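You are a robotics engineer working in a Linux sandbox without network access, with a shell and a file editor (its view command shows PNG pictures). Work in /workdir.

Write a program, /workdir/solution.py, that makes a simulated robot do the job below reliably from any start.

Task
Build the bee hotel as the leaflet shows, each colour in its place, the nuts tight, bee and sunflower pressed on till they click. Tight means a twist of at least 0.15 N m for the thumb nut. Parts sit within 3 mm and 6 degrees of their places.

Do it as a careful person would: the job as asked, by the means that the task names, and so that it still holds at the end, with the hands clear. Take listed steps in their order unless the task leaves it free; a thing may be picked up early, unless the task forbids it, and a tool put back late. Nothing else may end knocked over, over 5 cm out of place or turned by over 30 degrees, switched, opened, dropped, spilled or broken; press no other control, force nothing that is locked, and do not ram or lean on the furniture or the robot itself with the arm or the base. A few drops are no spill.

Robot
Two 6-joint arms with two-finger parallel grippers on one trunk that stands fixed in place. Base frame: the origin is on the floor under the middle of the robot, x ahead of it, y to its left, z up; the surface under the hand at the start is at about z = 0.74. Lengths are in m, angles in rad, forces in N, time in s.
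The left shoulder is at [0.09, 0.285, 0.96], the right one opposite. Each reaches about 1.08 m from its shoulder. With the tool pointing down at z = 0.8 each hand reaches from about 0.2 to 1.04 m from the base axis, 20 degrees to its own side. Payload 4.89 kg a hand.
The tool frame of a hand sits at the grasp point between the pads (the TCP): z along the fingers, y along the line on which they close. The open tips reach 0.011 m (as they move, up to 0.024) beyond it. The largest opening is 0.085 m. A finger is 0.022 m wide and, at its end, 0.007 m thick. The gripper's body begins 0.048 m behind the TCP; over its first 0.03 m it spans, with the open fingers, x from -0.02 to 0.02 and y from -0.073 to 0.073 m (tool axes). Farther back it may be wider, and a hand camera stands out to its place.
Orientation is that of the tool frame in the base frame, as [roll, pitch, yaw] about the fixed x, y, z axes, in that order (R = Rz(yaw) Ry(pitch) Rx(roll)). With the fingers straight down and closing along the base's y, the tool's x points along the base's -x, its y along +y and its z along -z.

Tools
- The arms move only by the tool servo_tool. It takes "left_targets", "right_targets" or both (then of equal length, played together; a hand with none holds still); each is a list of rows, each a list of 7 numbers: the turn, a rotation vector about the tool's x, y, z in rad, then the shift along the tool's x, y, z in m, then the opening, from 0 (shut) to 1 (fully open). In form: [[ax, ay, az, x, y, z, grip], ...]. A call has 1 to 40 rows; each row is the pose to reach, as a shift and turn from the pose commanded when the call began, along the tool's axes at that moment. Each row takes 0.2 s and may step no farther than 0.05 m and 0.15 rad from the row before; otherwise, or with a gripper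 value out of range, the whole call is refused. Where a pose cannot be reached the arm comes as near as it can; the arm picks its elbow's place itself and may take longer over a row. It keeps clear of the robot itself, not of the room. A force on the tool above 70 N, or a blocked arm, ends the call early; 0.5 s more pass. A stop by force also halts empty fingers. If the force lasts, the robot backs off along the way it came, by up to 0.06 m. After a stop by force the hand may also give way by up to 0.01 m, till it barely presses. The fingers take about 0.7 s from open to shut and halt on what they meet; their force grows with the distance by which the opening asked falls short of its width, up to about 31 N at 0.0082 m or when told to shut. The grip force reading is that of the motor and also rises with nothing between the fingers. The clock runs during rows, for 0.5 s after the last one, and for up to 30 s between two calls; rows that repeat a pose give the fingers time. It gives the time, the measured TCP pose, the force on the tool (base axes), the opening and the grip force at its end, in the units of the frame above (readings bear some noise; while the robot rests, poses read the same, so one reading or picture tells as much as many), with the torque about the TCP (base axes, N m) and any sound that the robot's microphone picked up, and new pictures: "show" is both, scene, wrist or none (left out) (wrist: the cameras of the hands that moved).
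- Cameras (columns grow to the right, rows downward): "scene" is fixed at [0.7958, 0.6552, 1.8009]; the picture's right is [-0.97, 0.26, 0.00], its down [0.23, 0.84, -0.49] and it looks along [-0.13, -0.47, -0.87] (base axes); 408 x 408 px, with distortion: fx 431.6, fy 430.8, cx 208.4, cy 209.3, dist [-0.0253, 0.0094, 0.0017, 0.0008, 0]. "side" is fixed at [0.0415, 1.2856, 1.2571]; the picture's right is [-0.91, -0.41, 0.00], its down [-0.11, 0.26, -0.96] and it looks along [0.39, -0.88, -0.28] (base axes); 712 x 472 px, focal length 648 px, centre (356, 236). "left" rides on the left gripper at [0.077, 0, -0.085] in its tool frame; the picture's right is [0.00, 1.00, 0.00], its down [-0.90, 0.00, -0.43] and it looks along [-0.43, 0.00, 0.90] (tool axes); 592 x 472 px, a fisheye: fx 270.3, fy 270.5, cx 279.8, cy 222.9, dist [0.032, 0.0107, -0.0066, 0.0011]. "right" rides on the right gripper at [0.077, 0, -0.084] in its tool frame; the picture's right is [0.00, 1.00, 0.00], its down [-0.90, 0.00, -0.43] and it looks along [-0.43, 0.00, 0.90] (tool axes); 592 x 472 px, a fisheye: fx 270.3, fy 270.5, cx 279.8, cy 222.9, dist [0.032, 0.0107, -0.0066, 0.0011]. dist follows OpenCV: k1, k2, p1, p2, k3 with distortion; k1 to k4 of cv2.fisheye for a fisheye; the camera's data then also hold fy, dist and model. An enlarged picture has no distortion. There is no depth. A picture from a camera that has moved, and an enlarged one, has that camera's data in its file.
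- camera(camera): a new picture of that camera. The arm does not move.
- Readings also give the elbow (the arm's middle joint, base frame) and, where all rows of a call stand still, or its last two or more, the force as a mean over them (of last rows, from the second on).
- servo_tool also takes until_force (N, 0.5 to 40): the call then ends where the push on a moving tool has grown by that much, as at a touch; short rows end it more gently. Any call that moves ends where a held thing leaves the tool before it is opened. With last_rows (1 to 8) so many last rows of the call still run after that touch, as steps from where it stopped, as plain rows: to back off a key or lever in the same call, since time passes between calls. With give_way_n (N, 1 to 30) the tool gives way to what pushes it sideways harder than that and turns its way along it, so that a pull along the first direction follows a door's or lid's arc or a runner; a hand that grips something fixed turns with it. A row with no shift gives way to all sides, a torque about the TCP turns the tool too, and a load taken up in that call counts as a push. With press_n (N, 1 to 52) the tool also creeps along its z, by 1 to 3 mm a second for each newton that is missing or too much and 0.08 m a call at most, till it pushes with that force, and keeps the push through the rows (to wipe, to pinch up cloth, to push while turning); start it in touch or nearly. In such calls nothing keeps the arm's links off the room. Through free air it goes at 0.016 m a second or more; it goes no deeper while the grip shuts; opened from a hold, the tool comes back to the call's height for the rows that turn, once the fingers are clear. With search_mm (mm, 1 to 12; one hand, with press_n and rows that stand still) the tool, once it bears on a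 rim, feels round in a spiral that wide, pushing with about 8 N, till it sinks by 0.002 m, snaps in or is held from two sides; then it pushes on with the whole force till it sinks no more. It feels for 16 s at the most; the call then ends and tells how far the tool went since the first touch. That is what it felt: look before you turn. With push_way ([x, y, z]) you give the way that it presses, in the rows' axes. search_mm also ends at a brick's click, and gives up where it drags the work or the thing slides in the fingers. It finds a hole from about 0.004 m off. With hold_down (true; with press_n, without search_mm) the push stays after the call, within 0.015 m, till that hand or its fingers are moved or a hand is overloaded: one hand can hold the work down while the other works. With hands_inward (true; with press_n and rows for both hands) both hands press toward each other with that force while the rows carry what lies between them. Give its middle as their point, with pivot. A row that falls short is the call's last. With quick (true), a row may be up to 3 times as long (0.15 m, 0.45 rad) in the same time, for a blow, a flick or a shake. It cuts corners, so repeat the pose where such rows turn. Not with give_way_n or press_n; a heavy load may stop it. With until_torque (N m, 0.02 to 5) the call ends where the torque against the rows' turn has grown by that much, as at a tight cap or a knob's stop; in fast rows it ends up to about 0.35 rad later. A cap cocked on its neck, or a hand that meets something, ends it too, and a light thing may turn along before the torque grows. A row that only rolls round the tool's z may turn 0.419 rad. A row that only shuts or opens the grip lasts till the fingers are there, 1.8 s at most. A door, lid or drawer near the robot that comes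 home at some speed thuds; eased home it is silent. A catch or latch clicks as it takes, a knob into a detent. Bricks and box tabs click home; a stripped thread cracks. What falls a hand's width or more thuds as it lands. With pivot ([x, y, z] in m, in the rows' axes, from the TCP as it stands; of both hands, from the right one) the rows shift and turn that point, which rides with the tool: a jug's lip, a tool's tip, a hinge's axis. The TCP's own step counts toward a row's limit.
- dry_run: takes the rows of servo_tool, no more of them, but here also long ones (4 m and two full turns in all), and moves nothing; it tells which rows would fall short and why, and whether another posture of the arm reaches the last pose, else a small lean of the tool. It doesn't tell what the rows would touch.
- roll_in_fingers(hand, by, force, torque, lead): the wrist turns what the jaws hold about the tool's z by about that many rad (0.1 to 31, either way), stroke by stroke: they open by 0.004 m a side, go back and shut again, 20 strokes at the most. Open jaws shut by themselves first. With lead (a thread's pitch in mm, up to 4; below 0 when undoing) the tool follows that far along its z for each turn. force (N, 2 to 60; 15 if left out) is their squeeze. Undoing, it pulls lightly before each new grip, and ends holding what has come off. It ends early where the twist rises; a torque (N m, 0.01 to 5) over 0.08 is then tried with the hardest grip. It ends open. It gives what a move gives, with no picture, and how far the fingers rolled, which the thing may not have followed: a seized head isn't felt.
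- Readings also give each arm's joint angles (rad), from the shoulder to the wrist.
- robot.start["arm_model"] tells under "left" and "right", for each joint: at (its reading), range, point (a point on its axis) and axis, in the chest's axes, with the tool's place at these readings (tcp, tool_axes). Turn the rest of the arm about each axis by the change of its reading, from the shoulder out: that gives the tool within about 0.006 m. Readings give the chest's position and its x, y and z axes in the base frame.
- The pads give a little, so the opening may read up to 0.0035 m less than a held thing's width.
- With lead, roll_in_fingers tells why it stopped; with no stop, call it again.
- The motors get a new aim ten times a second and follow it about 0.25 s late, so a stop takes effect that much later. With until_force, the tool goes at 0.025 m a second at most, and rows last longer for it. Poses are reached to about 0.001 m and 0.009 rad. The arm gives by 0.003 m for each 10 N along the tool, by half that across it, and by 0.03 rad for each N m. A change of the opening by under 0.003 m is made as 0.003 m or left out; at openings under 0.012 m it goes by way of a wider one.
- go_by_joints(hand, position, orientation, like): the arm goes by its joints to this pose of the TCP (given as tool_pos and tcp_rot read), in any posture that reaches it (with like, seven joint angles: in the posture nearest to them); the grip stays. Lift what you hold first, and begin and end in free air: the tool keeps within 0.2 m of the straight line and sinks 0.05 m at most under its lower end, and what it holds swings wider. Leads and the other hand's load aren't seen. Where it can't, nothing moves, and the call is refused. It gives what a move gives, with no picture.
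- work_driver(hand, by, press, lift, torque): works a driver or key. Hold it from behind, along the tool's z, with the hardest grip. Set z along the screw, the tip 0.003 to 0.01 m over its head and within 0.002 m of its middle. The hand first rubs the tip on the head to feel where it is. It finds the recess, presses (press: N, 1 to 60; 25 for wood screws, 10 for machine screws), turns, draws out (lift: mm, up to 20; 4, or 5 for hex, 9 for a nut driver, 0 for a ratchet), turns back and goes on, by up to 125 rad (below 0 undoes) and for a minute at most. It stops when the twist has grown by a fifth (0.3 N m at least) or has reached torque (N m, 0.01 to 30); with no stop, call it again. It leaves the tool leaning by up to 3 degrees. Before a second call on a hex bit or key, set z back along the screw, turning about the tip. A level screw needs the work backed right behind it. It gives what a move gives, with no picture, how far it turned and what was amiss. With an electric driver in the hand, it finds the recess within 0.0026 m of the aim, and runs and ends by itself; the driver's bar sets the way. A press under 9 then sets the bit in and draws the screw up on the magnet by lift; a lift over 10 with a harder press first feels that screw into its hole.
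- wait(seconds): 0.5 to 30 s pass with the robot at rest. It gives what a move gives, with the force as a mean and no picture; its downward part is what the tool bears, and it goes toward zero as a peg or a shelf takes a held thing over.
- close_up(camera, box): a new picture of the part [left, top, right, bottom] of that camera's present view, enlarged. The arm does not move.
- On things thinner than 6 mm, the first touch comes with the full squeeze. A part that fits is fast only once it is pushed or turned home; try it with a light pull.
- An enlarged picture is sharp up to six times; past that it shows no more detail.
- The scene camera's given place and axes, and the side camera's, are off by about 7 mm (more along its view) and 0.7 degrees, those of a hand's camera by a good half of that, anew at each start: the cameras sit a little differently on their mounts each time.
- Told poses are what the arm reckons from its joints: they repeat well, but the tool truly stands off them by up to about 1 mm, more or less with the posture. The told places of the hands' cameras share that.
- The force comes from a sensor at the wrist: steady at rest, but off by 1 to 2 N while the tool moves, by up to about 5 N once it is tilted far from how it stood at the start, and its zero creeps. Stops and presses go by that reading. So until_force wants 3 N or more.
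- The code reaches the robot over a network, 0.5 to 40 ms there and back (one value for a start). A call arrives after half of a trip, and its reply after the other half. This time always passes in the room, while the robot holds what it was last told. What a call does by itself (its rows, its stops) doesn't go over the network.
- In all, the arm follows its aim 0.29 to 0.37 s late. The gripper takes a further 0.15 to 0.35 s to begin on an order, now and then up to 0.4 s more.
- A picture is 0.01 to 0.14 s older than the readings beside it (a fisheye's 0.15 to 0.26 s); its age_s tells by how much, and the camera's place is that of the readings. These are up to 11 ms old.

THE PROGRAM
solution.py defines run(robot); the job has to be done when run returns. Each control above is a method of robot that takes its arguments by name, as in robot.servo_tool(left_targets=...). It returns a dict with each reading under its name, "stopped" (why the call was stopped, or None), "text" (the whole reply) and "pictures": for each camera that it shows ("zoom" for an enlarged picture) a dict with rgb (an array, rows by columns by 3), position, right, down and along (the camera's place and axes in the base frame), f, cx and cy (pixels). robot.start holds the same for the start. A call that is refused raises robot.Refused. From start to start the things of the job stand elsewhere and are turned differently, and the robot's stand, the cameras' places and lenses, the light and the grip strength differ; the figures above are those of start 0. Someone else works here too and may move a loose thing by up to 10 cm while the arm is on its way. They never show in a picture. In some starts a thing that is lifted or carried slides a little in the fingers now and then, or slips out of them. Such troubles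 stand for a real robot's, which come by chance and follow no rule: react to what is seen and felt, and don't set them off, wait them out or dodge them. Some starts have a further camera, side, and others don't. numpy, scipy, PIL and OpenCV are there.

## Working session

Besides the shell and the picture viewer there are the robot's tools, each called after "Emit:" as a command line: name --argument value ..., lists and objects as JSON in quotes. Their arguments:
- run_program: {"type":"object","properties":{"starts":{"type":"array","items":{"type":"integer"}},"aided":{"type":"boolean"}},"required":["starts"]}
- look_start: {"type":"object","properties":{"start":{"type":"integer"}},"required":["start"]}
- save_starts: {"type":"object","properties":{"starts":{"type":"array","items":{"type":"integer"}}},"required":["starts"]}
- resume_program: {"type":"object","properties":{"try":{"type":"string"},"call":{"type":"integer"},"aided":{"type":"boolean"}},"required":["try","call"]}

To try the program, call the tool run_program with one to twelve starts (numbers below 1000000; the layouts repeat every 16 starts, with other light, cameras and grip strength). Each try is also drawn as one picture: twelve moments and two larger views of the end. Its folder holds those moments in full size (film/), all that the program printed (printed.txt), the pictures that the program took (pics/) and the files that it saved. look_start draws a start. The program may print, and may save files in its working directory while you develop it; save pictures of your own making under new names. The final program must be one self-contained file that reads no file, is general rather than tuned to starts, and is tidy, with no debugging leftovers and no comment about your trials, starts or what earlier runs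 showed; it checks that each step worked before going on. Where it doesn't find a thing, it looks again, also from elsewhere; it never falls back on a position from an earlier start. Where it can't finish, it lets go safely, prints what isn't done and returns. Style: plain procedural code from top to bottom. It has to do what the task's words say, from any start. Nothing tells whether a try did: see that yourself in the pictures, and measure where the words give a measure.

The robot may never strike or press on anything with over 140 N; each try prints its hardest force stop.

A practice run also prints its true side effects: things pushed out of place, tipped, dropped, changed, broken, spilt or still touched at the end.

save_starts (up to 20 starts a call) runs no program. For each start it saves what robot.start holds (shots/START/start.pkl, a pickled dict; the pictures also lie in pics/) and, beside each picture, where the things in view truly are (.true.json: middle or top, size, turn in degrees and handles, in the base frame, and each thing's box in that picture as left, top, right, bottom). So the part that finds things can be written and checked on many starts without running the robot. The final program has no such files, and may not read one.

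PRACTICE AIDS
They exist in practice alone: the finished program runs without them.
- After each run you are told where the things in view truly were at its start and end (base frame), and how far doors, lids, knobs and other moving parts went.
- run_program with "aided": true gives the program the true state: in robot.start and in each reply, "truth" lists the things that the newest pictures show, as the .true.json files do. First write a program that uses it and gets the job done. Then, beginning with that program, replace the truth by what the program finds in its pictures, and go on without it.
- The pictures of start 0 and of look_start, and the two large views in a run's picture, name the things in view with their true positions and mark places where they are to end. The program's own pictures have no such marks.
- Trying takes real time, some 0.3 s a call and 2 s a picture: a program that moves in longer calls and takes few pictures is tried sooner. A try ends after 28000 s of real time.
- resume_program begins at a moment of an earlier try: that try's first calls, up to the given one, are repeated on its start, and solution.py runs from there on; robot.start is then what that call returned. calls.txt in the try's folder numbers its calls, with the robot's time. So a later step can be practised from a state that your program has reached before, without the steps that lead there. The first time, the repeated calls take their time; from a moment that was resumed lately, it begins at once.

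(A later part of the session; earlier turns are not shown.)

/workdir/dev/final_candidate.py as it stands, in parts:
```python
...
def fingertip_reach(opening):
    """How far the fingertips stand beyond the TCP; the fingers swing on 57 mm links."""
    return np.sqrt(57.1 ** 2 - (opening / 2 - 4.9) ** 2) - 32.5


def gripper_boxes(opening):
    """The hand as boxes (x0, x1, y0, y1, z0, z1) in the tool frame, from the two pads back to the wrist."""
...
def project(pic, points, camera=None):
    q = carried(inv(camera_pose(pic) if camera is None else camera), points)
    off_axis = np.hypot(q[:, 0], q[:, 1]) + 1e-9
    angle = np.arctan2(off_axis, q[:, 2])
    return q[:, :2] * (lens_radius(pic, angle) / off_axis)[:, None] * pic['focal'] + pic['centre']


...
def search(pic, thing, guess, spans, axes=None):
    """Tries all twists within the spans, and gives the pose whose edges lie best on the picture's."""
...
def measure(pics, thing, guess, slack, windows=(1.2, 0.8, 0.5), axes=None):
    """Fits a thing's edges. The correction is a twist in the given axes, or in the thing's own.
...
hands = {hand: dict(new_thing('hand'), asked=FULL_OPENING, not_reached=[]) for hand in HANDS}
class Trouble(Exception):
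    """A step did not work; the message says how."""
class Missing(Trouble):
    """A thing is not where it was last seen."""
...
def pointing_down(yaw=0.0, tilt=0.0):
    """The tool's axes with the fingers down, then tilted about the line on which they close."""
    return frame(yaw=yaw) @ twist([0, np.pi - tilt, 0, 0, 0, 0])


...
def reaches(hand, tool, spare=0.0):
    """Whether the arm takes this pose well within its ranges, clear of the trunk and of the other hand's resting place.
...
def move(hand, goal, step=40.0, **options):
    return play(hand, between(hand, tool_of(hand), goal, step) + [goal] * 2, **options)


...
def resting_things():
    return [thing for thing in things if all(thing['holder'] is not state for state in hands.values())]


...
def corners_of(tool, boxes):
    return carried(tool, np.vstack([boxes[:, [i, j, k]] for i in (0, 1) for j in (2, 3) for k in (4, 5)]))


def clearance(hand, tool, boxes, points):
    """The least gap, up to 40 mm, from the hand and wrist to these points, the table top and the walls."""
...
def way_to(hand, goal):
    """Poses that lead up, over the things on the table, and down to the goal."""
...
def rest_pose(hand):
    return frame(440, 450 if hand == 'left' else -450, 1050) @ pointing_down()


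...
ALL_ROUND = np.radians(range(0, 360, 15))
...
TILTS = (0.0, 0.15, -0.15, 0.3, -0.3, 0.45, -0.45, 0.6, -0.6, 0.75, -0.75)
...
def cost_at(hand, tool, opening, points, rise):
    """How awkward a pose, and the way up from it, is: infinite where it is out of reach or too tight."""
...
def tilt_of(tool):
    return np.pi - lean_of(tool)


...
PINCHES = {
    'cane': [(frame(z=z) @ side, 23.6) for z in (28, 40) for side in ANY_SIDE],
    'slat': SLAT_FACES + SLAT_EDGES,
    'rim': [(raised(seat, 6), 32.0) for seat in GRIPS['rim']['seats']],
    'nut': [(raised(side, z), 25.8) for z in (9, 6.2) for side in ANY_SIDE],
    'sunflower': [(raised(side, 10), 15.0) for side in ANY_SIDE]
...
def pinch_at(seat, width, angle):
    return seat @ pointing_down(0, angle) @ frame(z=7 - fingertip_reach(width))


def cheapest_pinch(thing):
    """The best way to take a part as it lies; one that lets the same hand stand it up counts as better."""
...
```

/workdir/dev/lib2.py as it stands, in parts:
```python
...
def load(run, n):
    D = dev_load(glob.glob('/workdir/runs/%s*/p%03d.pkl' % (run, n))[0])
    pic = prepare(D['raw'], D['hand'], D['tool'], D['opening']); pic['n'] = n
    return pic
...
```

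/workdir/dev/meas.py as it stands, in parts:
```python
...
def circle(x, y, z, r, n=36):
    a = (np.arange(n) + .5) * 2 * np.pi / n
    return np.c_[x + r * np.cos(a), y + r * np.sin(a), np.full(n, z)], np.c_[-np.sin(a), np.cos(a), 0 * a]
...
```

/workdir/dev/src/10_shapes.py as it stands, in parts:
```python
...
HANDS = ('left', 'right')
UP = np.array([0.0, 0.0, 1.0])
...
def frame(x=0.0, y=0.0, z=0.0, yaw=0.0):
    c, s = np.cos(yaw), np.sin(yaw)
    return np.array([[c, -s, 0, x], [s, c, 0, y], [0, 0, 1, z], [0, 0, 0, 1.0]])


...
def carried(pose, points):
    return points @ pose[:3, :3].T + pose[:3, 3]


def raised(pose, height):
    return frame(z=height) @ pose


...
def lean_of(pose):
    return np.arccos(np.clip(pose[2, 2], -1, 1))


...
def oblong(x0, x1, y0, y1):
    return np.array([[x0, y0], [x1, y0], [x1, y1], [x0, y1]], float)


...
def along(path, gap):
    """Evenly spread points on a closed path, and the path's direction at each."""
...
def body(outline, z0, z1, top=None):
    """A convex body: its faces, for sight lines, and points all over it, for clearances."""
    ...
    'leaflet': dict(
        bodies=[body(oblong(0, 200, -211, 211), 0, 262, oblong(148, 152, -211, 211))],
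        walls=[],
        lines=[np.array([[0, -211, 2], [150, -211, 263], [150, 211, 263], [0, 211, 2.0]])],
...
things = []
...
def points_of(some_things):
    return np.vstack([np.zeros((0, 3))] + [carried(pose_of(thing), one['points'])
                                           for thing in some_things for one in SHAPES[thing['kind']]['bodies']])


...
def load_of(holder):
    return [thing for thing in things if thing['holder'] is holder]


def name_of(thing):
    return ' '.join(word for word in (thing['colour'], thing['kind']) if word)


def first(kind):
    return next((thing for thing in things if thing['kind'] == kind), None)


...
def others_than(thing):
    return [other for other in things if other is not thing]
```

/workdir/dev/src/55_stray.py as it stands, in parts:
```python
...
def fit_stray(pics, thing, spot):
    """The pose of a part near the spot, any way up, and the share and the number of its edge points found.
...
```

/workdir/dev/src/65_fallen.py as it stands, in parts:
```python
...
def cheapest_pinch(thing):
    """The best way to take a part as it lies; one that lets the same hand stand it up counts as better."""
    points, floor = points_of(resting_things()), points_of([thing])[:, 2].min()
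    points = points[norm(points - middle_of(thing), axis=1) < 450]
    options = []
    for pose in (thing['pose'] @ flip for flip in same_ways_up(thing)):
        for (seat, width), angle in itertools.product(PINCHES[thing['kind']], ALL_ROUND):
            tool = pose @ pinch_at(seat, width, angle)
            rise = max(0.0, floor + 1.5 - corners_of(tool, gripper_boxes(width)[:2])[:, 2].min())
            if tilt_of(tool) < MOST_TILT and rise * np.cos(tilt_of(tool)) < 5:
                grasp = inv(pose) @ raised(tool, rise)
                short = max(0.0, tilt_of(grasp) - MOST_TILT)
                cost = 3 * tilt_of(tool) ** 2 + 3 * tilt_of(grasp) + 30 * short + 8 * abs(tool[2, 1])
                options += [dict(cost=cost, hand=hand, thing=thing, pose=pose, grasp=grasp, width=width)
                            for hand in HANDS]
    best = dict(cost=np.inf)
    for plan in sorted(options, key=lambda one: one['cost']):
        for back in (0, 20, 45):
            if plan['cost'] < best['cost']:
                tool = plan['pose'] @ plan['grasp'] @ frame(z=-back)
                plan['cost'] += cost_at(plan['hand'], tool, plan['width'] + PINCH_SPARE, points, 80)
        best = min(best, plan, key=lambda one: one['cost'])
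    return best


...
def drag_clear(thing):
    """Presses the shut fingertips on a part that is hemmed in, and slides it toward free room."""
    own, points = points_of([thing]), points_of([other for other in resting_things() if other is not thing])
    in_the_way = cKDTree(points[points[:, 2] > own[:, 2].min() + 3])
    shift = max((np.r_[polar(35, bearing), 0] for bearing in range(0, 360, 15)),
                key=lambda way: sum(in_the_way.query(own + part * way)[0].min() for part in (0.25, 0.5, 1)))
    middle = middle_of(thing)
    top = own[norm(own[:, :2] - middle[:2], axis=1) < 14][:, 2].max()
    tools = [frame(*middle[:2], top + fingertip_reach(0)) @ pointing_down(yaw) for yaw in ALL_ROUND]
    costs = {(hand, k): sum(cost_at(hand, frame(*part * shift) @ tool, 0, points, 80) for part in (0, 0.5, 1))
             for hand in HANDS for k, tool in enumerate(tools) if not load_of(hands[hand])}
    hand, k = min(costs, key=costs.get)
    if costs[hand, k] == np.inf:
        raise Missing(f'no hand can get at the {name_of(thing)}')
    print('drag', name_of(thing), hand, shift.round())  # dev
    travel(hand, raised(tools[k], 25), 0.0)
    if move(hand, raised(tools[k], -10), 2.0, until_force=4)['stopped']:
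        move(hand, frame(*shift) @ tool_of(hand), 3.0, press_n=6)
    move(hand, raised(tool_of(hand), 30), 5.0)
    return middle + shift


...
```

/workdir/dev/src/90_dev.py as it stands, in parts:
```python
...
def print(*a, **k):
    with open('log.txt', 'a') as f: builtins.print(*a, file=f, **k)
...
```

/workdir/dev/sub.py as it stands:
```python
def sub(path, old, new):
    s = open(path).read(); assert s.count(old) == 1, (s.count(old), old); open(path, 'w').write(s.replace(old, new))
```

```bash
cd /workdir; cat dev/x11.py dev/lib2.py dev/t13.py; ls runs/038_start105 | head -60; cat dev/src/90_dev.py; sed -n 1,140p dev/src/20_vision.py
```

```text
# practice only: go on with the last step from a saved state
def run(robot):
    link['robot'] = robot
    dev_load('/workdir/runs/037_start105/state0507.pkl')
    link['surveys'] = 1
    take_readings(robot.start)
    try:
        free_hands(); find_parts(survey_pictures())
        persist(fit, *STEPS[-1])
        print('built')
    except Trouble as t:
        print('stopped', t)
    for hand in HANDS:
        withdraw(hand)
import glob
for _f in sorted(glob.glob('/workdir/dev/src/[0-9]*.py')): exec(compile(open(_f).read(), _f, 'exec'))
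prepare = _prepare
def load(run, n):
    D = dev_load(glob.glob('/workdir/runs/%s*/p%03d.pkl' % (run, n))[0])
    pic = prepare(D['raw'], D['hand'], D['tool'], D['opening']); pic['n'] = n
    return pic
def change_in(axes, a, b):
    c = inv(axes) @ b @ inv(a) @ axes
    return np.r_[Rotation.from_matrix(c[:3, :3]).as_rotvec().round(3), c[:3, 3].round(2)]
exec(open('/workdir/dev/lib2.py').read())
import sys, time
print = lambda *a, **k: None
out_ = builtins.print
STATES = {0:'025_start0',1:'024_start49',2:'025_start2',3:'024_start51',4:'021_start36',5:'024_start53',6:'021_start38',7:'025_start7',8:'021_start24',9:'024_start41',10:'021_start26',11:'024_start43',12:'020_start28',13:'024_start45',14:'024_start46',15:'024_start47'}
for s in map(int, sys.argv[1:]):
    t0=time.time()
    f=[f for f in sorted(glob.glob('/workdir/runs/%s/state*.pkl'%STATES[s])) if '0000' not in f][0]
    dev_load(f); board=first('board'); out=[]
    for h in HANDS: hands[h]['not_reached']=[]; hands[h]['pose']=rest_pose(h); hands[h]['opening']=hands[h]['asked']=85
    out.append('views %s'%[len(spread_views(h, board['pose'][:3,3]+30*UP, 6)) for h in HANDS])
    if not within_reach(board['pose']):
        def take_hold(plan): out.append('DRAW'); hands[plan['hand']]['pose']=pose_of(plan['thing'])@plan['grasp']; return True
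        def move(hand, goal, *a, **k):
            board['pose'] = goal @ inv(tool_of(hand)) @ board['pose']; hands[hand]['pose']=rest_pose(hand); raise Trouble
        try: draw_board_nearer()
        except Trouble as e: pass
    for kind,colour,place in STEPS:
        parts=[t for t in all_like(kind,colour) if t['holder'] is not board]; t=parts[0]
        txt=(colour or kind)[:3]+':'
        try:
            for k in range(3):
                p=plan_for(parts, place); t=p['thing']; h=p['hand']
                txt+='%s%s(%.0f)'%(p['hand'][0].upper(), '%+.2f'%p['tilt'] if p['tilt'] else '', p['cost'])
                # the ways there
                try:
                    hov=raised(pose_of(t)@p['grasp'], depth_of(t)+HOVER+10); way_to(h,hov)
                    hands[h]['pose']=raised(pose_of(t)@p['grasp'],20); hands[h]['opening']=hands[h]['asked']=p['width']
                    old=dict(t); t.update(holder=hands[h], pose=inv(p['grasp']))
                    tgt=board['pose']@place@frame(yaw=p['turn']) if p['direct'] else free_spots(t)[0]@frame(yaw=p['turn'])
                    if p['direct']:
                        goal=raised(tgt, table_height[h]+CARRY_HEIGHT-tgt[2,3])@p['grasp']; way_to(h,goal); hands[h]['pose']=goal
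                    t.update(old); way_to(h,rest_pose(h))
                except Trouble as e: txt+='NOWAY'; t.update(old)
                hands[h]['pose']=rest_pose(h)
                if p['direct']: break
                t['pose']=free_spots(t)[0]; t['holder']=None; t['moves']+=1; txt+='>'
        except Trouble as e: txt+='FAIL'
        t['holder']=board; t['pose']=place; t['done']=True; out.append(txt)
    out_(s,'%.0fs'%(time.time()-t0),' '.join(out), flush=True)
calls.txt
ex018.pkl
ex023.pkl
ex040.pkl
ex057.pkl
ex075.pkl
ex080.pkl
ex098.pkl
ex103.pkl
ex120.pkl
ex137.pkl
ex154.pkl
ex171.pkl
ex188.pkl
ex205.pkl
ex222.pkl
ex240.pkl
ex258.pkl
ex263.pkl
ex280.pkl
ex297.pkl
ex315.pkl
ex320.pkl
ex325.pkl
ex330.pkl
ex347.pkl
ex364.pkl
film
film.png
log.txt
p001.pkl
p002.pkl
p003.pkl
p004.pkl
p005.pkl
p006.pkl
p007.pkl
p008.pkl
p009.pkl
p010.pkl
p011.pkl
p012.pkl
p013.pkl
p014.pkl
p015.pkl
p016.pkl
p017.pkl
p018.pkl
p019.pkl
p020.pkl
p021.pkl
p022.pkl
p023.pkl
p024.pkl
p025.pkl
p026.pkl
p027.pkl
p028.pkl
p029.pkl
p030.pkl


# ---- practice hooks
import pickle, os, time, copy, builtins
def print(*a, **k):
    with open('log.txt', 'a') as f: builtins.print(*a, file=f, **k)
DEV = dict(n=0, calls=0, raw=[])
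_call = call
def call(control, **arguments):
    reply = _call(control, **arguments)
    DEV['calls'] += 1; DEV['reply'] = reply
    for line in reply['text'].split('\n'):
        if 'sound' in line.lower() or 'hear' in line.lower(): print('    [call %d] %s' % (DEV['calls'], line))
    if reply.get('stopped'): print('    [call %d] stopped: %s' % (DEV['calls'], reply['stopped'].replace('the force on the tool changed by as much as was asked; the commanded pose now lies on the row\'s line, as far along as the tool got', 'touch').replace('the torque grew by the amount asked; the commanded pose is now the measured one', 'twist at')))
    return reply
_prepare = prepare
def prepare(raw, hand, tool, opening, load=()):
    pic = _prepare(raw, hand, tool, opening, load)
    DEV['n'] += 1; pic['n'] = DEV['n']
    light = {h: {k: v for k, v in s.items() if k != 'lens'} for h, s in hands.items()}
    L = [dict(t, plan=t.get('plan') and dict(t['plan'], thing=None), holder=None, held_by=next((h for h in HANDS if t['holder'] is hands[h]), None), holder_at=next((i for i, o in enumerate(things) if o is t['holder']), None)) for t in things]
    pickle.dump(dict(raw=raw, hand=hand, tool=tool, opening=opening, things=L, hands=light, camera_error=camera_error, table_height=table_height, table_tint=table_tint, call=DEV['calls']), open('p%03d.pkl' % DEV['n'], 'wb'))
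    return pic
def dev_show(pic, name):
    im = np.ascontiguousarray(pic['rgb'][..., ::-1].astype(np.uint8))
    for t in things:
        if t['kind'] in ('table', 'leaflet') or t['done']: continue
        if norm(pose_of(t)[:2, 3] - pic['tool'][:2, 3]) > 170: continue
        P, _ = edges_in_view(pic, t, pose_of(t))
        if len(P):
            for u in project(pic, carried(pose_of(t), P)):
                if abs(u).max() < 2000: cv2.circle(im, tuple(int(v) for v in np.round(u * 16)), 14, (255, 0, 255), -1, cv2.LINE_AA, 4)
    cv2.putText(im, '%d %s' % (pic['n'], name), (4, 20), 0, .7, (0, 0, 255), 2)
    cv2.imwrite('v%03d.jpg' % pic['n'], im)
    print('      (v%03d call %d)' % (pic['n'], DEV['calls']))
def dev_save():
    L = [dict(t, plan=t.get('plan') and dict(t['plan'], thing=None), holder=None, held_by=next((h for h in HANDS if t['holder'] is hands[h]), None), holder_at=next((i for i, o in enumerate(things) if o is t['holder']), None)) for t in things]
    pickle.dump(dict(things=L, hands={h: {k: v for k, v in s.items()} for h, s in hands.items()}, camera_error=camera_error, table_height=table_height, table_tint=table_tint), open('state%04d.pkl' % DEV['calls'], 'wb'))
    print('  [state at call %d]' % DEV['calls'])
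def dev_load(path):
    D = pickle.load(open(path, 'rb'))
    things[:] = D['things']
    for h in HANDS: hands[h].update(D['hands'][h])
    for t in things:
        t['holder'] = hands[t['held_by']] if t['held_by'] else things[t['holder_at']] if t['holder_at'] is not None else None
    for t in things:
        t.setdefault('moves', 0); t.setdefault('tries', 0); t.setdefault('fallen', False); t.setdefault('examined', False)
        if t.get('plan'): t['plan'].setdefault('width', GRIPS[t['kind']]['width'])
        if t.get('plan'): t['plan']['thing'] = t
    camera_error.update(D['camera_error']); table_height.update(D['table_height']); table_tint.update(D['table_tint'])
    return D
np.set_printoptions(suppress=True, linewidth=200)
def dev_examined(pics, thing, spot, pose, share, hits):
    pickle.dump(dict(ns=[p['n'] for p in pics], spot=spot, at=next(i for i, t in enumerate(things) if t is thing)), open('ex%03d.pkl' % pics[-1]['n'], 'wb')) if pics else None
    if pose is None: return print('  examine: nothing')
    thing['pose'] = pose
    print('  examine', name_of(thing), 'share %.2f hits %d' % (share, hits), 'middle', (middle_of(thing) - [0, 0, table_height['left']]).round(1), 'lean %.2f' % lean_of(pose), 'up in part', pose[2, :3].round(2), '(x%03d call %d)' % (pics[-1]['n'], DEV['calls']))
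    ims = []
    for pic in pics:
        im = np.ascontiguousarray(pic['rgb'][..., ::-1].astype(np.uint8))
        for u in project(pic, carried(pose, next(edges_in_view(pic, thing, pose)))):
            if abs(u).max() < 2000: cv2.circle(im, tuple(int(v) for v in np.round(u * 16)), 18, (255, 0, 255), -1, cv2.LINE_AA, 4)
        ims.append(cv2.resize(im, (400, 400), interpolation=cv2.INTER_AREA))
    cv2.imwrite('x%03d.jpg' % pics[-1]['n'], np.hstack(ims))
    thing['pose'] = np.eye(4)
# ---------------------------------------------------------------- pictures

# Ranges of lightness, red over green and blue over green, as logarithms against the table top.
COLOURS = {
    'table': ((-0.9, 0.6), (-0.05, 0.05), (-0.06, 0.06)),
    'green': ((-1.6, 0.6), (-1.0, -0.07), (-2.0, -0.14)),
    'teal': ((-1.2, 0.6), (-2.0, -0.17), (0.02, 1.0)),
    'beige': ((-0.75, 0.6), (0.0, 0.21), (-0.42, -0.14)),
    'wood': ((-0.8, 0.6), (0.035, 0.2), (-0.32, -0.05)),
    'brown': ((-2.0, -0.5), (0.11, 1.0), (-0.42, 0.1)),
    'yellow': ((-1.3, 0.9), (0.02, 0.6), (-3.0, -0.45)),
    'white': ((-0.7, 0.9), (-0.13, 0.04), (0.05, 0.3)),
    'glare': ((0.2, 3.0), (-0.35, 0.1), (-0.6, 0.03)),
    'black': ((-5.0, -0.75), (-0.4, 0.13), (-0.3, 0.5)),
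}
SOFTNESS = (0.25, 0.05, 0.06)

camera_error = {hand: np.eye(4) for hand in HANDS}    # true camera pose in the frame of the told one
table_tint = {}                                       # the table's hue as each camera sees it
table_height = {hand: 740.0 for hand in HANDS}        # as each arm reckons it


def fingertip_reach(opening):
    """How far the fingertips stand beyond the TCP; the fingers swing on 57 mm links."""
    return np.sqrt(57.1 ** 2 - (opening / 2 - 4.9) ** 2) - 32.5


def gripper_boxes(opening):
    """The hand as boxes (x0, x1, y0, y1, z0, z1) in the tool frame, from the two pads back to the wrist."""
    tip, y = fingertip_reach(opening), opening / 2
    finger = [(11, y, y + 7, tip - 38, tip), (8, y, y + 13, tip - 38, tip - 6), (13, y, y + 19, tip - 44, tip - 34),
              (15, y, y + 32, tip - 60, tip - 42), (20, min(y, 10), min(y + 48, 70), tip - 76, tip - 56)]
    return np.array([[-x, x, *sorted((side * y0, side * y1)), z0, z1]
                     for x, y0, y1, z0, z1 in finger for side in (1, -1)]
                    + [[-20, 20, -72, 72, -100, -48], [-42, 42, -44, 44, -190, -96], [-60, 60, -60, 60, -310, -180],
                       [62, 99, -14, 14, -118, -81], [-56, -30, -17, 17, -122, -79]])


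def camera_pose(pic):
    return pic['told'] @ camera_error[pic['hand']]


def project(pic, points, camera=None):
    q = carried(inv(camera_pose(pic) if camera is None else camera), points)
    off_axis = np.hypot(q[:, 0], q[:, 1]) + 1e-9
    angle = np.arctan2(off_axis, q[:, 2])
    return q[:, :2] * (lens_radius(pic, angle) / off_axis)[:, None] * pic['focal'] + pic['centre']


def lens_radius(pic, angle):
    if pic['fisheye'] is None:
        return np.tan(np.minimum(angle, 1.5))
    return angle * np.polyval([*pic['fisheye'][::-1], 1], np.minimum(angle, 1.5) ** 2)


def sight_lines(pic, pixels):
    """Unit vectors, in the base frame, along which these pixels look."""
    flat = (pixels - pic['centre']) / pic['focal']
    radius = norm(flat, axis=1) + 1e-9
    angles = np.linspace(0, 1.45, 400)
    angle = np.interp(radius, lens_radius(pic, angles), angles)
    return np.c_[flat * (np.sin(angle) / radius)[:, None], np.cos(angle)] @ camera_pose(pic)[:3, :3].T


def sample(image, pixels):
    return cv2.remap(image, pixels.astype(np.float32), None, cv2.INTER_LINEAR)


def prepare(raw, hand, tool, opening, load=()):
    """A hand camera's picture with its geometry, the part that the gripper leaves clear, and its tints."""
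    u, _, vt = np.linalg.svd(np.c_[raw['right'], raw['down'], raw['along']])
    told = frame(*np.array(raw['position']) * 1000)
    told[:3, :3] = u @ vt
    pic = dict(hand=hand, told=told, tool=tool, centre=np.array([raw['cx'], raw['cy']]),
               focal=np.array([raw['f'], raw.get('fy', raw['f'])]),
               fisheye=raw['dist'] if raw.get('model') == 'fisheye' else None,
               rgb=cv2.GaussianBlur(raw['rgb'].astype(np.float32), (0, 0), 0.8))
    height, width = raw['rgb'].shape[:2]
    grid = np.stack(np.meshgrid(np.arange(2, width, 4), np.arange(2, height, 4)), -1)
    rays = sight_lines(pic, grid.reshape(-1, 2))
    eye = camera_pose(pic)[:3, 3]
    boxes = [dict(faces=np.c_[np.vstack([np.eye(3), -np.eye(3)]), np.r_[-box[1::2], box[::2]]])
             for box in gripper_boxes(opening)[:11]]
    clear = ~hidden(eye + 400 * rays, eye, tool, boxes, 1.0)
    for thing in load:
        clear &= ~hidden(eye + 400 * rays, eye, pose_of(thing), SHAPES[thing['kind']]['bodies'], 5.0)
    if pic['fisheye'] is not None:
        clear &= rays @ told[:3, 2] > np.cos(1.03)
    small = cv2.erode(clear.reshape(grid.shape[:2]).astype(np.float32), np.ones((3, 3)))
    pic['clear'] = cv2.resize(small, (width, height))
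    logs = np.log(pic['rgb'] + 8)
    tints = np.dstack([logs[..., 1], logs[..., 0] - logs[..., 1], logs[..., 2] - logs[..., 1]])
    seen = tints[2::4, 2::4].reshape(-1, 3)[clear]
    if hand not in table_tint:
        table_tint[hand] = np.median(tints[2::4, 2::4].reshape(-1, 3)[clear & (rays[:, 2] < -0.85)], axis=0)[1:]
    hue = table_tint[hand]
    for _ in range(3):
        bare = (norm(seen[:, 1:] - hue, axis=1) < 0.045) & (seen[:, 0] > np.percentile(seen[:, 0], 90) - 0.7)
        if bare.sum() > 200:
            hue = np.median(seen[bare, 1:], axis=0)
    lightness = np.percentile(seen[bare, 0], 60) if bare.sum() > 200 else np.percentile(seen[:, 0], 85)
    pic['tints'] = cv2.split((tints - np.r_[lightness, hue]).astype(np.float32))
    return pic


def share_of(pic, colour):
    """For each pixel, from 0 to 1, how far it has this colour."""
    share = 1.0
    for tint, (low, high), soft in zip(pic['tints'], COLOURS[colour], SOFTNESS):
        share = share * np.clip(np.minimum(tint - low, high - tint) / soft + 0.5, 0, 1)
    return share


# ---------------------------------------------------------------- finding things by their colours

def paint_of(thing):
    """The colours of a thing, and of what rests in it, as (colour, weight, points in its frame)."""
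    marks = []
    for one in [thing] + load_of(thing):
        place = np.eye(4) if one is thing else one['pose']
        for colour, weight, outline, z in SHAPES[one['kind']]['paint']:
            points = at_height(outline, z)
            points = along(points, 2)[0] if len(outline) < 10 else points
            marks.append((one['colour'] if colour == 'own' else colour, weight, carried(place, points)))
    total = sum(weight for _, weight, _ in marks if weight > 0)
    return [(colour, weight / total, points) for colour, weight, points in marks]


def plan_view(pics, shares, z, xs, ys):
    """A map, on the level z above the table, merged from each picture's share of a colour."""
    knots = [np.linspace(axis[0], axis[-1], len(axis) // 5 + 2) for axis in (xs, ys)]
    among_knots = np.dstack(np.meshgrid(np.linspace(0, len(knots[1]) - 1, len(ys)),
                                        np.linspace(0, len(knots[0]) - 1, len(xs))))
    total, weights = 0.0, 1e-3
    for pic, share in zip(pics, shares):
        points = np.stack(np.meshgrid(*knots, [table_height[pic['hand']] + z], indexing='ij'), -1).reshape(-1, 3)
        steepness = (pic['told'][2, 3] - points[:, 2]) / norm(points - pic['told'][:3, 3], axis=1)
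        at_knots = np.c_[project(pic, points), steepness ** 4].reshape(len(knots[0]), -1, 3)
        at_cells = sample(at_knots.astype(np.float32), among_knots)
        weight = sample(pic['clear'], at_cells[..., :2]) * at_cells[..., 2]
```

```bash
cd /workdir; cat > dev/t19.py <<'E'
exec(open('/workdir/dev/lib2.py').read())
ims=[]
for n in (19,20,21,22,23):
    pic=load('038_start105',n)
    im=np.ascontiguousarray(pic['rgb'][...,::-1].astype(np.uint8))
    ims.append(cv2.resize(im,(480,480)))
for n in range(1,13):
    pic=load('038_start105',n)
    L=first('leaflet')
    c=project(pic,carried(L['pose'],np.array([[100,0,100.]])))
    builtins.print(n,pic['tool'][:3,3].round(),c.round())
builtins.print(first('leaflet')['pose'].round(2), first('table')['pose'].round(1))
cv2.imwrite('/workdir/pics/t19.png',np.vstack([np.hstack(ims[:3]),np.hstack(ims[3:]+[ims[0]*0])]))
E
python3 dev/t19.py
```

```text
1 [ 474.   55. 1065.] [[196. 397.]]
2 [ 644.   55. 1065.] [[178. 354.]]
3 [ 804.   55. 1065.] [[156. 245.]]
4 [ 805.  336. 1065.] [[ 39. 242.]]
5 [ 644.  336. 1065.] [[ 71. 337.]]
6 [ 474.  335. 1065.] [[ 97. 379.]]
7 [ 475. -205. 1065.] [[304. 399.]]
8 [ 644. -205. 1064.] [[312. 357.]]
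9 [ 804. -204. 1065.] [[317. 244.]]
10 [ 805. -485. 1065.] [[469. 241.]]
11 [ 643. -485. 1065.] [[441. 343.]]
12 [ 474. -485. 1065.] [[415. 387.]]
[[   1.   -0.    0.  890.]
 [   0.    1.    0. -145.]
 [   0.    0.    1.  740.]
 [   0.    0.    0.    1.]] [[   1.   -0.    0.  690.]
 [   0.    1.    0. -150.]
 [   0.    0.    1.  740.]
 [   0.    0.    0.    1.]]
```

View /workdir/pics/t19.png

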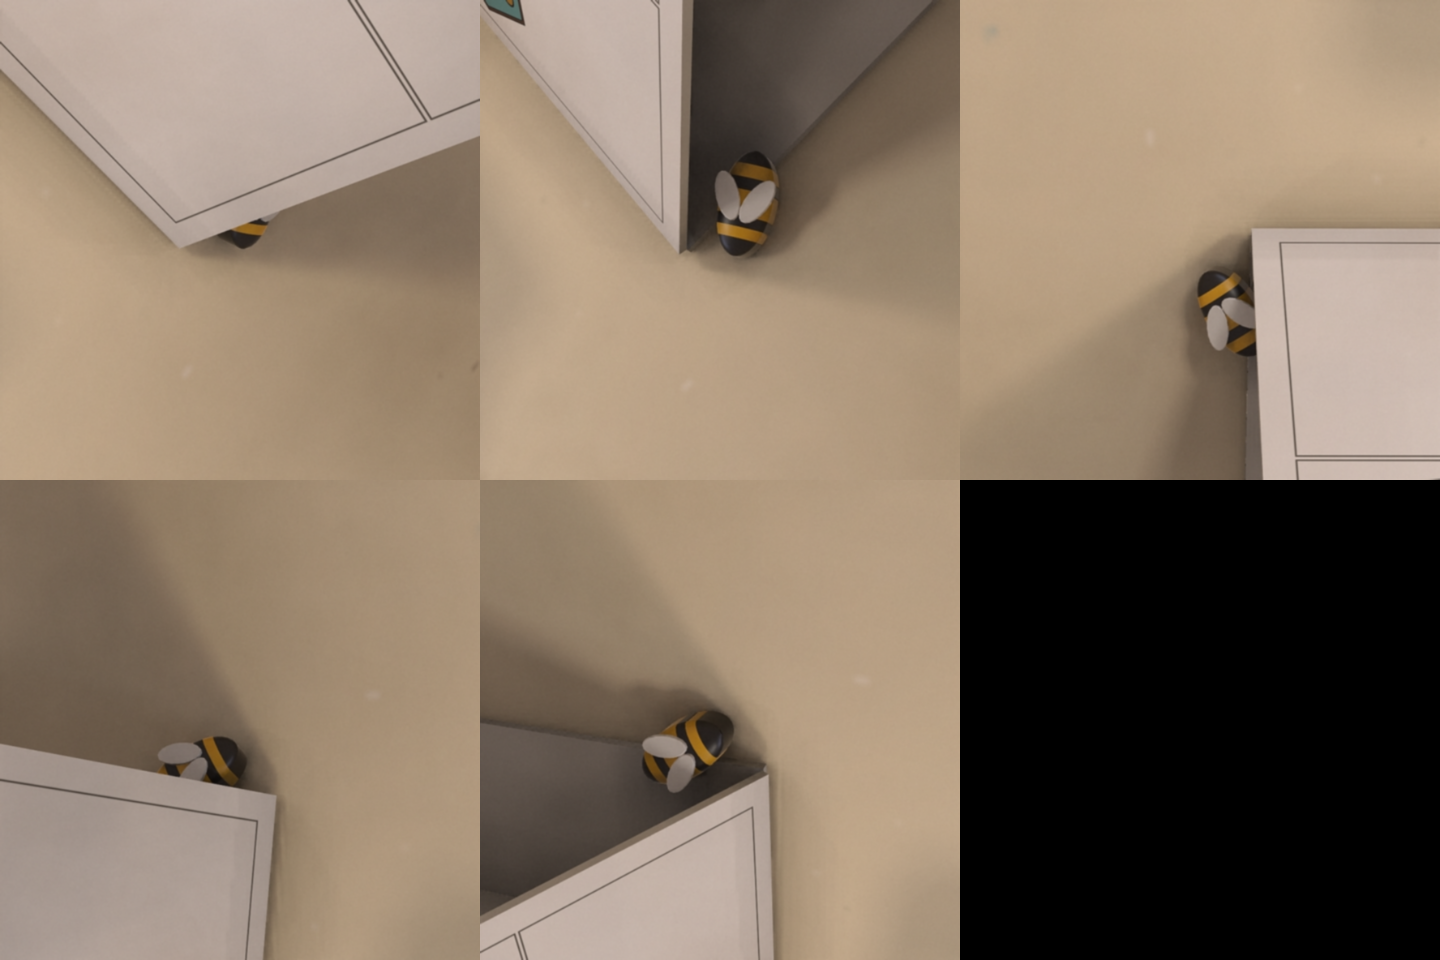

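```bash
cd /workdir; grep -n "examine" runs/038_start105/log.txt | head -4; cat > dev/t20.py <<'E'
exec(open('/workdir/dev/lib2.py').read())
print=builtins.print
import time
E=pickle.load(open('/workdir/runs/038_start105/ex023.pkl','rb'))
pics=[load('038_start105',n) for n in E['ns']]
thing=things[E['at']]
pose,share,hits=fit_stray(pics,thing,E['spot'])
print(pose.round(2),share,hits,lean_of(pose))
pickle.dump(pose,open('/tmp/beepose.pkl','wb'))
# how well is the leaflet known?
L=first('leaflet'); print(L['pose'].round(3))
p2=search(pics[2],L,L['pose'],[0,0,.03,6,6,0])
print(p2.round(3))
p3,sh,h=measure(pics,L,p2,[.002,.002,.02,4,4,.5],(3,2,1.2,.8)); print(p3.round(3),sh,h)
E
time python3 dev/t20.py; grep -n "leaflet" dev/src/*.py
```

```text
11:  examine bee share 0.00 hits 0 middle [ 773.2 -168.9   29.7] lean 0.14 up in part [-0.11  0.08  0.99] (x018 call 41)
14:  examine bee share 0.95 hits 224 middle [ 913.1 -360.7    9.1] lean 0.23 up in part [-0.16 -0.16  0.97] (x023 call 52)
24:  examine bee share 0.94 hits 219 middle [ 913.  -360.8    8.8] lean 0.23 up in part [-0.16 -0.16  0.97] (x040 call 90)
34:  examine bee share 0.91 hits 183 middle [ 913.1 -361.1    9.1] lean 0.21 up in part [-0.14 -0.15  0.98] (x057 call 128)
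  shares [ 0.61  0.6   0.52  0.95  0.5   0.18  0.21  0.58  0.45  0.19  0.5   0.43  0.54  0.4   0.44  0.56  0.54  0.4   0.44  0.56  0.33 -0.04 -0.04  0.32  0.43  0.34  0.46  0.32  0.4   0.23  0.21  0.49  0.46
  0.34  0.46  0.32]
[[  -0.83    0.56   -0.04  913.41]
 [  -0.54   -0.81   -0.23 -359.13]
 [  -0.16   -0.16    0.97  741.69]
 [   0.      0.      0.      1.  ]] 0.9491525423728814 224 0.23316062739410529
[[   1.   -0.    0.  890.]
 [   0.    1.    0. -145.]
 [   0.    0.    1.  740.]
 [   0.    0.    0.    1.]]
[[   1.     0.     0.   890.7]
 [   0.     1.     0.  -143.6]
 [   0.     0.     1.   740. ]
 [   0.     0.     0.     1. ]]
[[   1.       0.017   -0.001  893.733]
 [  -0.017    1.       0.009 -144.02 ]
 [   0.001   -0.009    1.     742.963]
 [   0.       0.       0.       1.   ]] 0.7781569965870307 228
dev/src/10_shapes.py:183:    'leaflet': dict(
dev/src/45_leaflet.py:1:# ---------------------------------------------------------------- what the leaflet shows
dev/src/45_leaflet.py:7:# In the leaflet's order: the kind and colour of each part, and its place in the board's frame.
dev/src/50_look.py:41:    'table': (10, [0], 0.4), 'leaflet': (5, range(-12, 13, 2), 0.4), 'board': (4, range(0, 360, 6), 0.22),
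dev/src/50_look.py:68:    for kind in ('table', 'leaflet', 'board'):
dev/src/55_stray.py:20:            if other['kind'] == 'leaflet' and colour not in ('white', 'black', 'glare'):
dev/src/55_stray.py:22:            unlike = other['kind'] != 'leaflet' and colours_of(other)[0] not in colours
dev/src/70_fit.py:160:    """Goes on with a step of the leaflet from where it stands, and tells whether it is done."""
dev/src/90_dev.py:27:        if t['kind'] in ('table', 'leaflet') or t['done']: continue
real	0m9.245s
user	0m9.304s
sys	0m0.136s
```

```bash
cd /workdir; cat > dev/t19.py <<'E'
exec(open('/workdir/dev/lib2.py').read())
ims=[]
for n in (10,4):
    pic=load('038_start105',n)
    L=first('leaflet')
    im=np.ascontiguousarray((255*(pic['rgb'][...,::-1]/255)**0.6).astype(np.uint8))
    im=cv2.resize(im,None,fx=2,fy=2)
    s=-1 if n==10 else 1
    for y in (140,):
        P=along(np.array([[0,s*y,2],[200,s*y,2],[150,s*y,262.]]),10)[0]
        for u in project(pic,carried(L['pose'],P)): cv2.circle(im,tuple(int(v) for v in u*2),1,(255,0,255),-1)
    ims.append(im[:700,400:] if n==10 else im[:700,:784])
cv2.imwrite('/workdir/pics/t19.png',np.hstack(ims))
E
python3 dev/t19.py
```

```text
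(no output)
```

View /workdir/pics/t19.png

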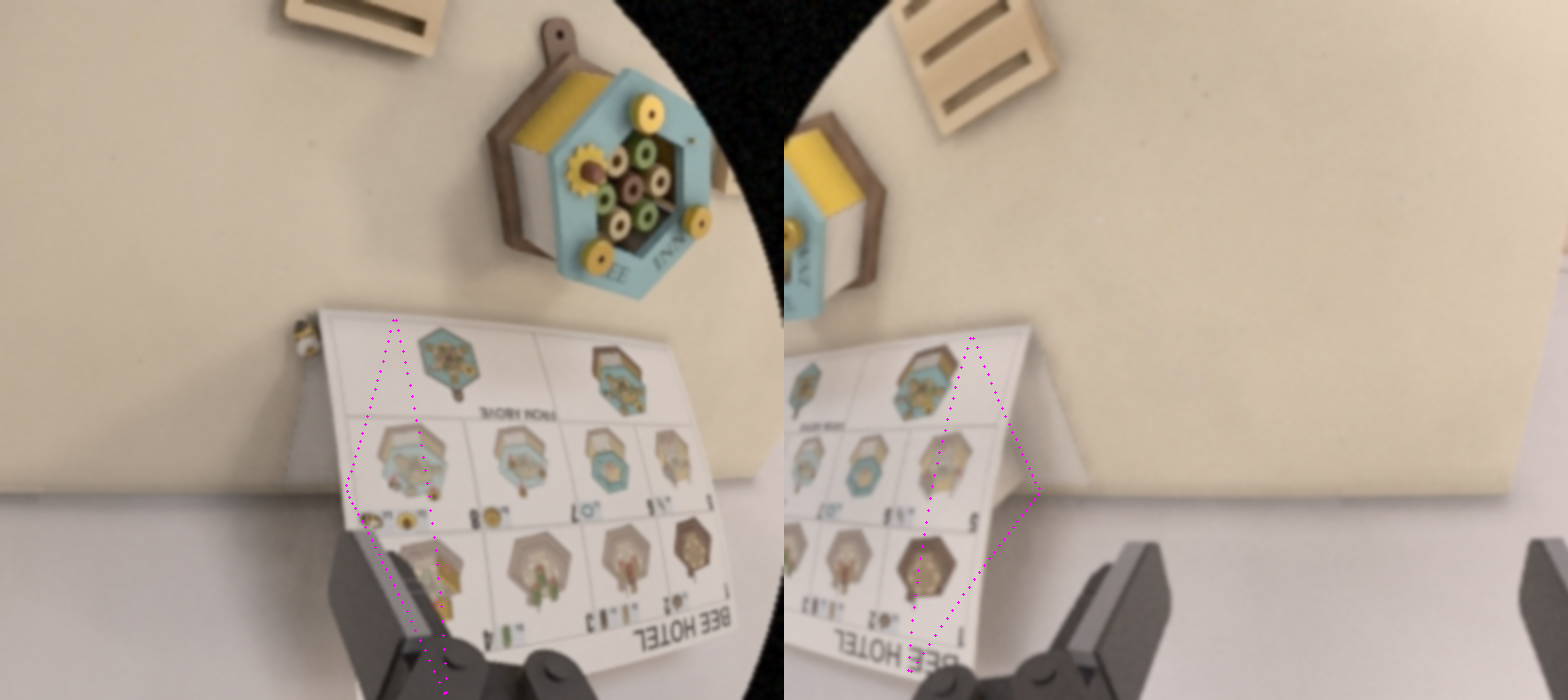

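```bash
cd /workdir; cp -r dev/src dev/src_old9; python3 - <<'E'
import sys; sys.path.insert(0,'/workdir/dev')
from sub import sub
sub('/workdir/dev/src/10_shapes.py', "        bodies=[body(oblong(0, 200, -211, 211), 0, 262, oblong(148, 152, -211, 211))],\n",
"""        bodies=[body(oblong(0, 6, -211, 211), 0, 262, oblong(148, 154, -211, 211)),
                body(oblong(0, 200, -140, 140), 0, 262, oblong(148, 154, -140, 140)),
                body(oblong(0, 200, -207, 207), 0, 2)],
""")
E
cat > dev/t20.py <<'E'
exec(open('/workdir/dev/lib2.py').read())
print=builtins.print
import time
E=pickle.load(open('/workdir/runs/038_start105/ex023.pkl','rb'))
pics=[load('038_start105',n) for n in E['ns']]
thing=things[E['at']]
pose=pickle.load(open('/tmp/beepose.pkl','rb'))
thing.update(pose=pose,fallen=True)
for h in HANDS: hands[h]['not_reached']=[]; hands[h]['pose']=rest_pose(h); hands[h]['opening']=hands[h]['asked']=85
t=time.time()
print(len(points_of([first('leaflet')])))
plan=cheapest_pinch(thing); print(plan['cost'], time.time()-t)
if plan['cost']<np.inf:
    print(plan['hand'],plan['width'],(plan['pose']@plan['grasp']).round(2),tilt_of(plan['grasp']))
    way_to(plan['hand'], raised(plan['pose']@plan['grasp']@frame(z=-45),10))
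else:
    points, floor = points_of(resting_things()), points_of([thing])[:, 2].min()
    for (seat, width), angle in itertools.product(PINCHES['bee'], ALL_ROUND):
        tool = pose @ pinch_at(seat, width, angle)
        rise = max(0.0, floor + 1.5 - corners_of(tool, gripper_boxes(width)[:2])[:, 2].min())
        if tilt_of(tool)<1.0:
            tool=raised(tool,rise)
            print(width, round(angle,2), 'tilt %.2f rise %.1f'%(tilt_of(tool),rise), tool[:3,2].round(2), [ (reaches(h,tool,3), reaches(h,raised(tool,80),3), round(clearance(h,tool,gripper_boxes(width+13),points),1)) for h in HANDS])
E
python3 dev/t20.py
```

```text
11312
inf 0.048688411712646484
18.0 0.0 tilt 0.23 rise 3.0 [ 0.04  0.23 -0.97] [(np.False_, np.False_, np.float64(0.0)), (np.True_, np.True_, np.float64(0.0))]
18.0 0.26 tilt 0.19 rise 2.3 [-0.17  0.08 -0.98] [(np.False_, np.False_, np.float64(0.0)), (np.True_, np.False_, np.float64(0.0))]
18.0 0.52 tilt 0.39 rise 4.7 [-0.38 -0.07 -0.92] [(np.False_, np.False_, np.float64(-26.8)), (np.False_, np.False_, np.float64(-24.3))]
18.0 0.79 tilt 0.64 rise 6.3 [-0.56 -0.22 -0.8 ] [(np.False_, np.False_, np.float64(-75.4)), (np.False_, np.False_, np.float64(-75.4))]
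18.0 1.05 tilt 0.89 rise 7.2 [-0.7  -0.35 -0.63] [(np.False_, np.False_, np.float64(-111.5)), (np.False_, np.False_, np.float64(-111.5))]
18.0 5.5 tilt 0.96 rise 7.2 [ 0.62  0.54 -0.57] [(np.False_, np.False_, np.float64(0.0)), (np.True_, np.True_, np.float64(0.0))]
18.0 5.76 tilt 0.70 rise 6.6 [ 0.45  0.46 -0.76] [(np.False_, np.False_, np.float64(0.0)), (np.True_, np.True_, np.float64(0.0))]
18.0 6.02 tilt 0.46 rise 5.2 [ 0.26  0.36 -0.9 ] [(np.False_, np.False_, np.float64(0.0)), (np.True_, np.True_, np.float64(0.0))]
18.0 0.0 tilt 0.23 rise 3.0 [ 0.04  0.23 -0.97] [(np.False_, np.False_, np.float64(0.0)), (np.True_, np.True_, np.float64(0.0))]
18.0 0.26 tilt 0.46 rise 5.2 [ 0.26  0.36 -0.9 ] [(np.False_, np.False_, np.float64(0.0)), (np.True_, np.True_, np.float64(0.0))]
18.0 0.52 tilt 0.70 rise 6.6 [ 0.45  0.46 -0.76] [(np.False_, np.False_, np.float64(0.0)), (np.True_, np.True_, np.float64(0.0))]
18.0 0.79 tilt 0.96 rise 7.2 [ 0.62  0.54 -0.57] [(np.False_, np.False_, np.float64(-9.1)), (np.True_, np.True_, np.float64(-9.2))]
18.0 5.24 tilt 0.89 rise 7.2 [-0.7  -0.35 -0.63] [(np.False_, np.False_, np.float64(-111.5)), (np.False_, np.False_, np.float64(-111.5))]
18.0 5.5 tilt 0.64 rise 6.3 [-0.56 -0.22 -0.8 ] [(np.False_, np.False_, np.float64(-75.4)), (np.False_, np.False_, np.float64(-75.4))]
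18.0 5.76 tilt 0.39 rise 4.7 [-0.38 -0.07 -0.92] [(np.False_, np.False_, np.float64(-26.8)), (np.False_, np.False_, np.float64(-24.3))]
18.0 6.02 tilt 0.19 rise 2.3 [-0.17  0.08 -0.98] [(np.False_, np.False_, np.float64(0.0)), (np.True_, np.False_, np.float64(0.0))]
32.0 0.0 tilt 0.23 rise 5.1 [ 0.04  0.23 -0.97] [(np.False_, np.False_, np.float64(0.0)), (np.True_, np.True_, np.float64(0.0))]
32.0 0.26 tilt 0.19 rise 4.4 [ 0.19  0.01 -0.98] [(np.False_, np.False_, np.float64(0.0)), (np.True_, np.True_, np.float64(0.0))]
32.0 0.52 tilt 0.39 rise 6.7 [ 0.32 -0.21 -0.93] [(np.False_, np.False_, np.float64(0.0)), (np.True_, np.True_, np.float64(0.0))]
32.0 0.79 tilt 0.64 rise 8.4 [ 0.43 -0.41 -0.8 ] [(np.False_, np.False_, np.float64(0.0)), (np.True_, np.True_, np.float64(0.0))]
32.0 1.05 tilt 0.89 rise 9.2 [ 0.51 -0.59 -0.63] [(np.False_, np.False_, np.float64(-40.7)), (np.True_, np.True_, np.float64(-29.8))]
32.0 5.5 tilt 0.96 rise 9.3 [-0.36  0.74 -0.57] [(np.False_, np.False_, np.float64(-25.2)), (np.False_, np.False_, np.float64(-17.4))]
32.0 5.76 tilt 0.71 rise 8.7 [-0.24  0.6  -0.76] [(np.False_, np.False_, np.float64(-29.1)), (np.False_, np.False_, np.float64(5.1))]
32.0 6.02 tilt 0.46 rise 7.3 [-0.1   0.43 -0.9 ] [(np.False_, np.False_, np.float64(0.0)), (np.True_, np.True_, np.float64(0.0))]
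32.0 0.0 tilt 0.23 rise 5.1 [ 0.04  0.23 -0.97] [(np.False_, np.False_, np.float64(0.0)), (np.True_, np.True_, np.float64(0.0))]
32.0 0.26 tilt 0.46 rise 7.3 [-0.1   0.43 -0.9 ] [(np.False_, np.False_, np.float64(0.0)), (np.True_, np.True_, np.float64(0.0))]
32.0 0.52 tilt 0.71 rise 8.7 [-0.24  0.6  -0.76] [(np.False_, np.False_, np.float64(-29.1)), (np.False_, np.False_, np.float64(5.1))]
32.0 0.79 tilt 0.96 rise 9.3 [-0.36  0.74 -0.57] [(np.False_, np.False_, np.float64(-25.2)), (np.False_, np.False_, np.float64(-17.4))]
32.0 5.24 tilt 0.89 rise 9.2 [ 0.51 -0.59 -0.63] [(np.False_, np.False_, np.float64(-40.7)), (np.True_, np.True_, np.float64(-29.8))]
32.0 5.5 tilt 0.64 rise 8.4 [ 0.43 -0.41 -0.8 ] [(np.False_, np.False_, np.float64(0.0)), (np.True_, np.True_, np.float64(0.0))]
32.0 5.76 tilt 0.39 rise 6.7 [ 0.32 -0.21 -0.93] [(np.False_, np.False_, np.float64(0.0)), (np.True_, np.True_, np.float64(0.0))]
32.0 6.02 tilt 0.19 rise 4.4 [ 0.19  0.01 -0.98] [(np.False_, np.False_, np.float64(0.0)), (np.True_, np.True_, np.float64(0.0))]
```

```bash
cd /workdir; python3 - <<'E'
import sys; sys.path.insert(0,'/workdir/dev')
from sub import sub
sub('/workdir/dev/src/65_fallen.py', """    tools = [frame(*middle[:2], top + fingertip_reach(0)) @ pointing_down(yaw) for yaw in ALL_ROUND]
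    costs = {(hand, k): sum(cost_at(hand, frame(*part * shift) @ tool, 0, points, 80) for part in (0, 0.5, 1))
             for hand in HANDS for k, tool in enumerate(tools) if not load_of(hands[hand])}
    hand, k = min(costs, key=costs.get)
    if costs[hand, k] == np.inf:
        raise Missing(f'no hand can get at the {name_of(thing)}')
    print('drag', name_of(thing), hand, shift.round())  # dev
    travel(hand, raised(tools[k], 25), 0.0)
    if move(hand, raised(tools[k], -10), 2.0, until_force=4)['stopped']:
""", """    options = []
    for hand, yaw, tilt, aside in itertools.product(HANDS, ALL_ROUND, TILTS[:5], (0, 5, -5, 9, -9)):
        tool = frame(*middle[:2], top) @ pointing_down(yaw, tilt) @ frame(aside, 0, -fingertip_reach(0))
        cost = np.inf if load_of(hands[hand]) else 10 * abs(tilt) + 0.3 * abs(aside)
        for way in (0 * UP, 30 * UP, 70 * UP, shift / 2, shift):
            if cost < np.inf:
                cost += cost_at(hand, frame(*way) @ tool, 0, points, 10)
        options.append((cost, hand, tool))
    cost, hand, tool = min(options, key=lambda option: option[0])
    if cost == np.inf:
        raise Missing(f'no hand can get at the {name_of(thing)}')
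    print('drag', name_of(thing), hand, shift.round(), round(cost, 1), tool[:3].round(2).tolist())  # dev
    travel(hand, raised(tool, 25), 0.0)
    if move(hand, raised(tool, -10), 2.0, until_force=4)['stopped']:
""")
E
cat > dev/t20.py <<'E'
exec(open('/workdir/dev/lib2.py').read())
print=builtins.print
import time
E=pickle.load(open('/workdir/runs/038_start105/ex023.pkl','rb'))
pics=[load('038_start105',n) for n in E['ns']]
thing=things[E['at']]
pose=pickle.load(open('/tmp/beepose.pkl','rb'))
thing.update(pose=pose,fallen=True)
for h in HANDS: hands[h]['not_reached']=[]; hands[h]['pose']=rest_pose(h); hands[h]['opening']=hands[h]['asked']=85
t=time.time()
def travel(hand, goal, opening):
    hands[hand]['asked']=hands[hand]['opening']=0
    pts=points_of(others_than(thing))
    print([round(clearance(hand,raised(goal,z),gripper_boxes(0),pts),1) for z in (-28,-25,0,20,40,80)])
    way_to(hand, raised(goal,10)); raise Trouble('ok')
try: drag_clear(thing)
except Trouble as e: print(e, time.time()-t)
E
python3 dev/t20.py
```

```text
drag bee right [ -0. -35.   0.] 13.9 [[0.0, 1.0, 0.0, 913.1], [0.96, -0.0, 0.3, -376.56], [0.3, 0.0, -0.96, 777.63]]
[np.float64(3.6), np.float64(2.9), np.float64(3.0), np.float64(5.5), np.float64(13.4), np.float64(20.7)]
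ok 2.5579285621643066
```

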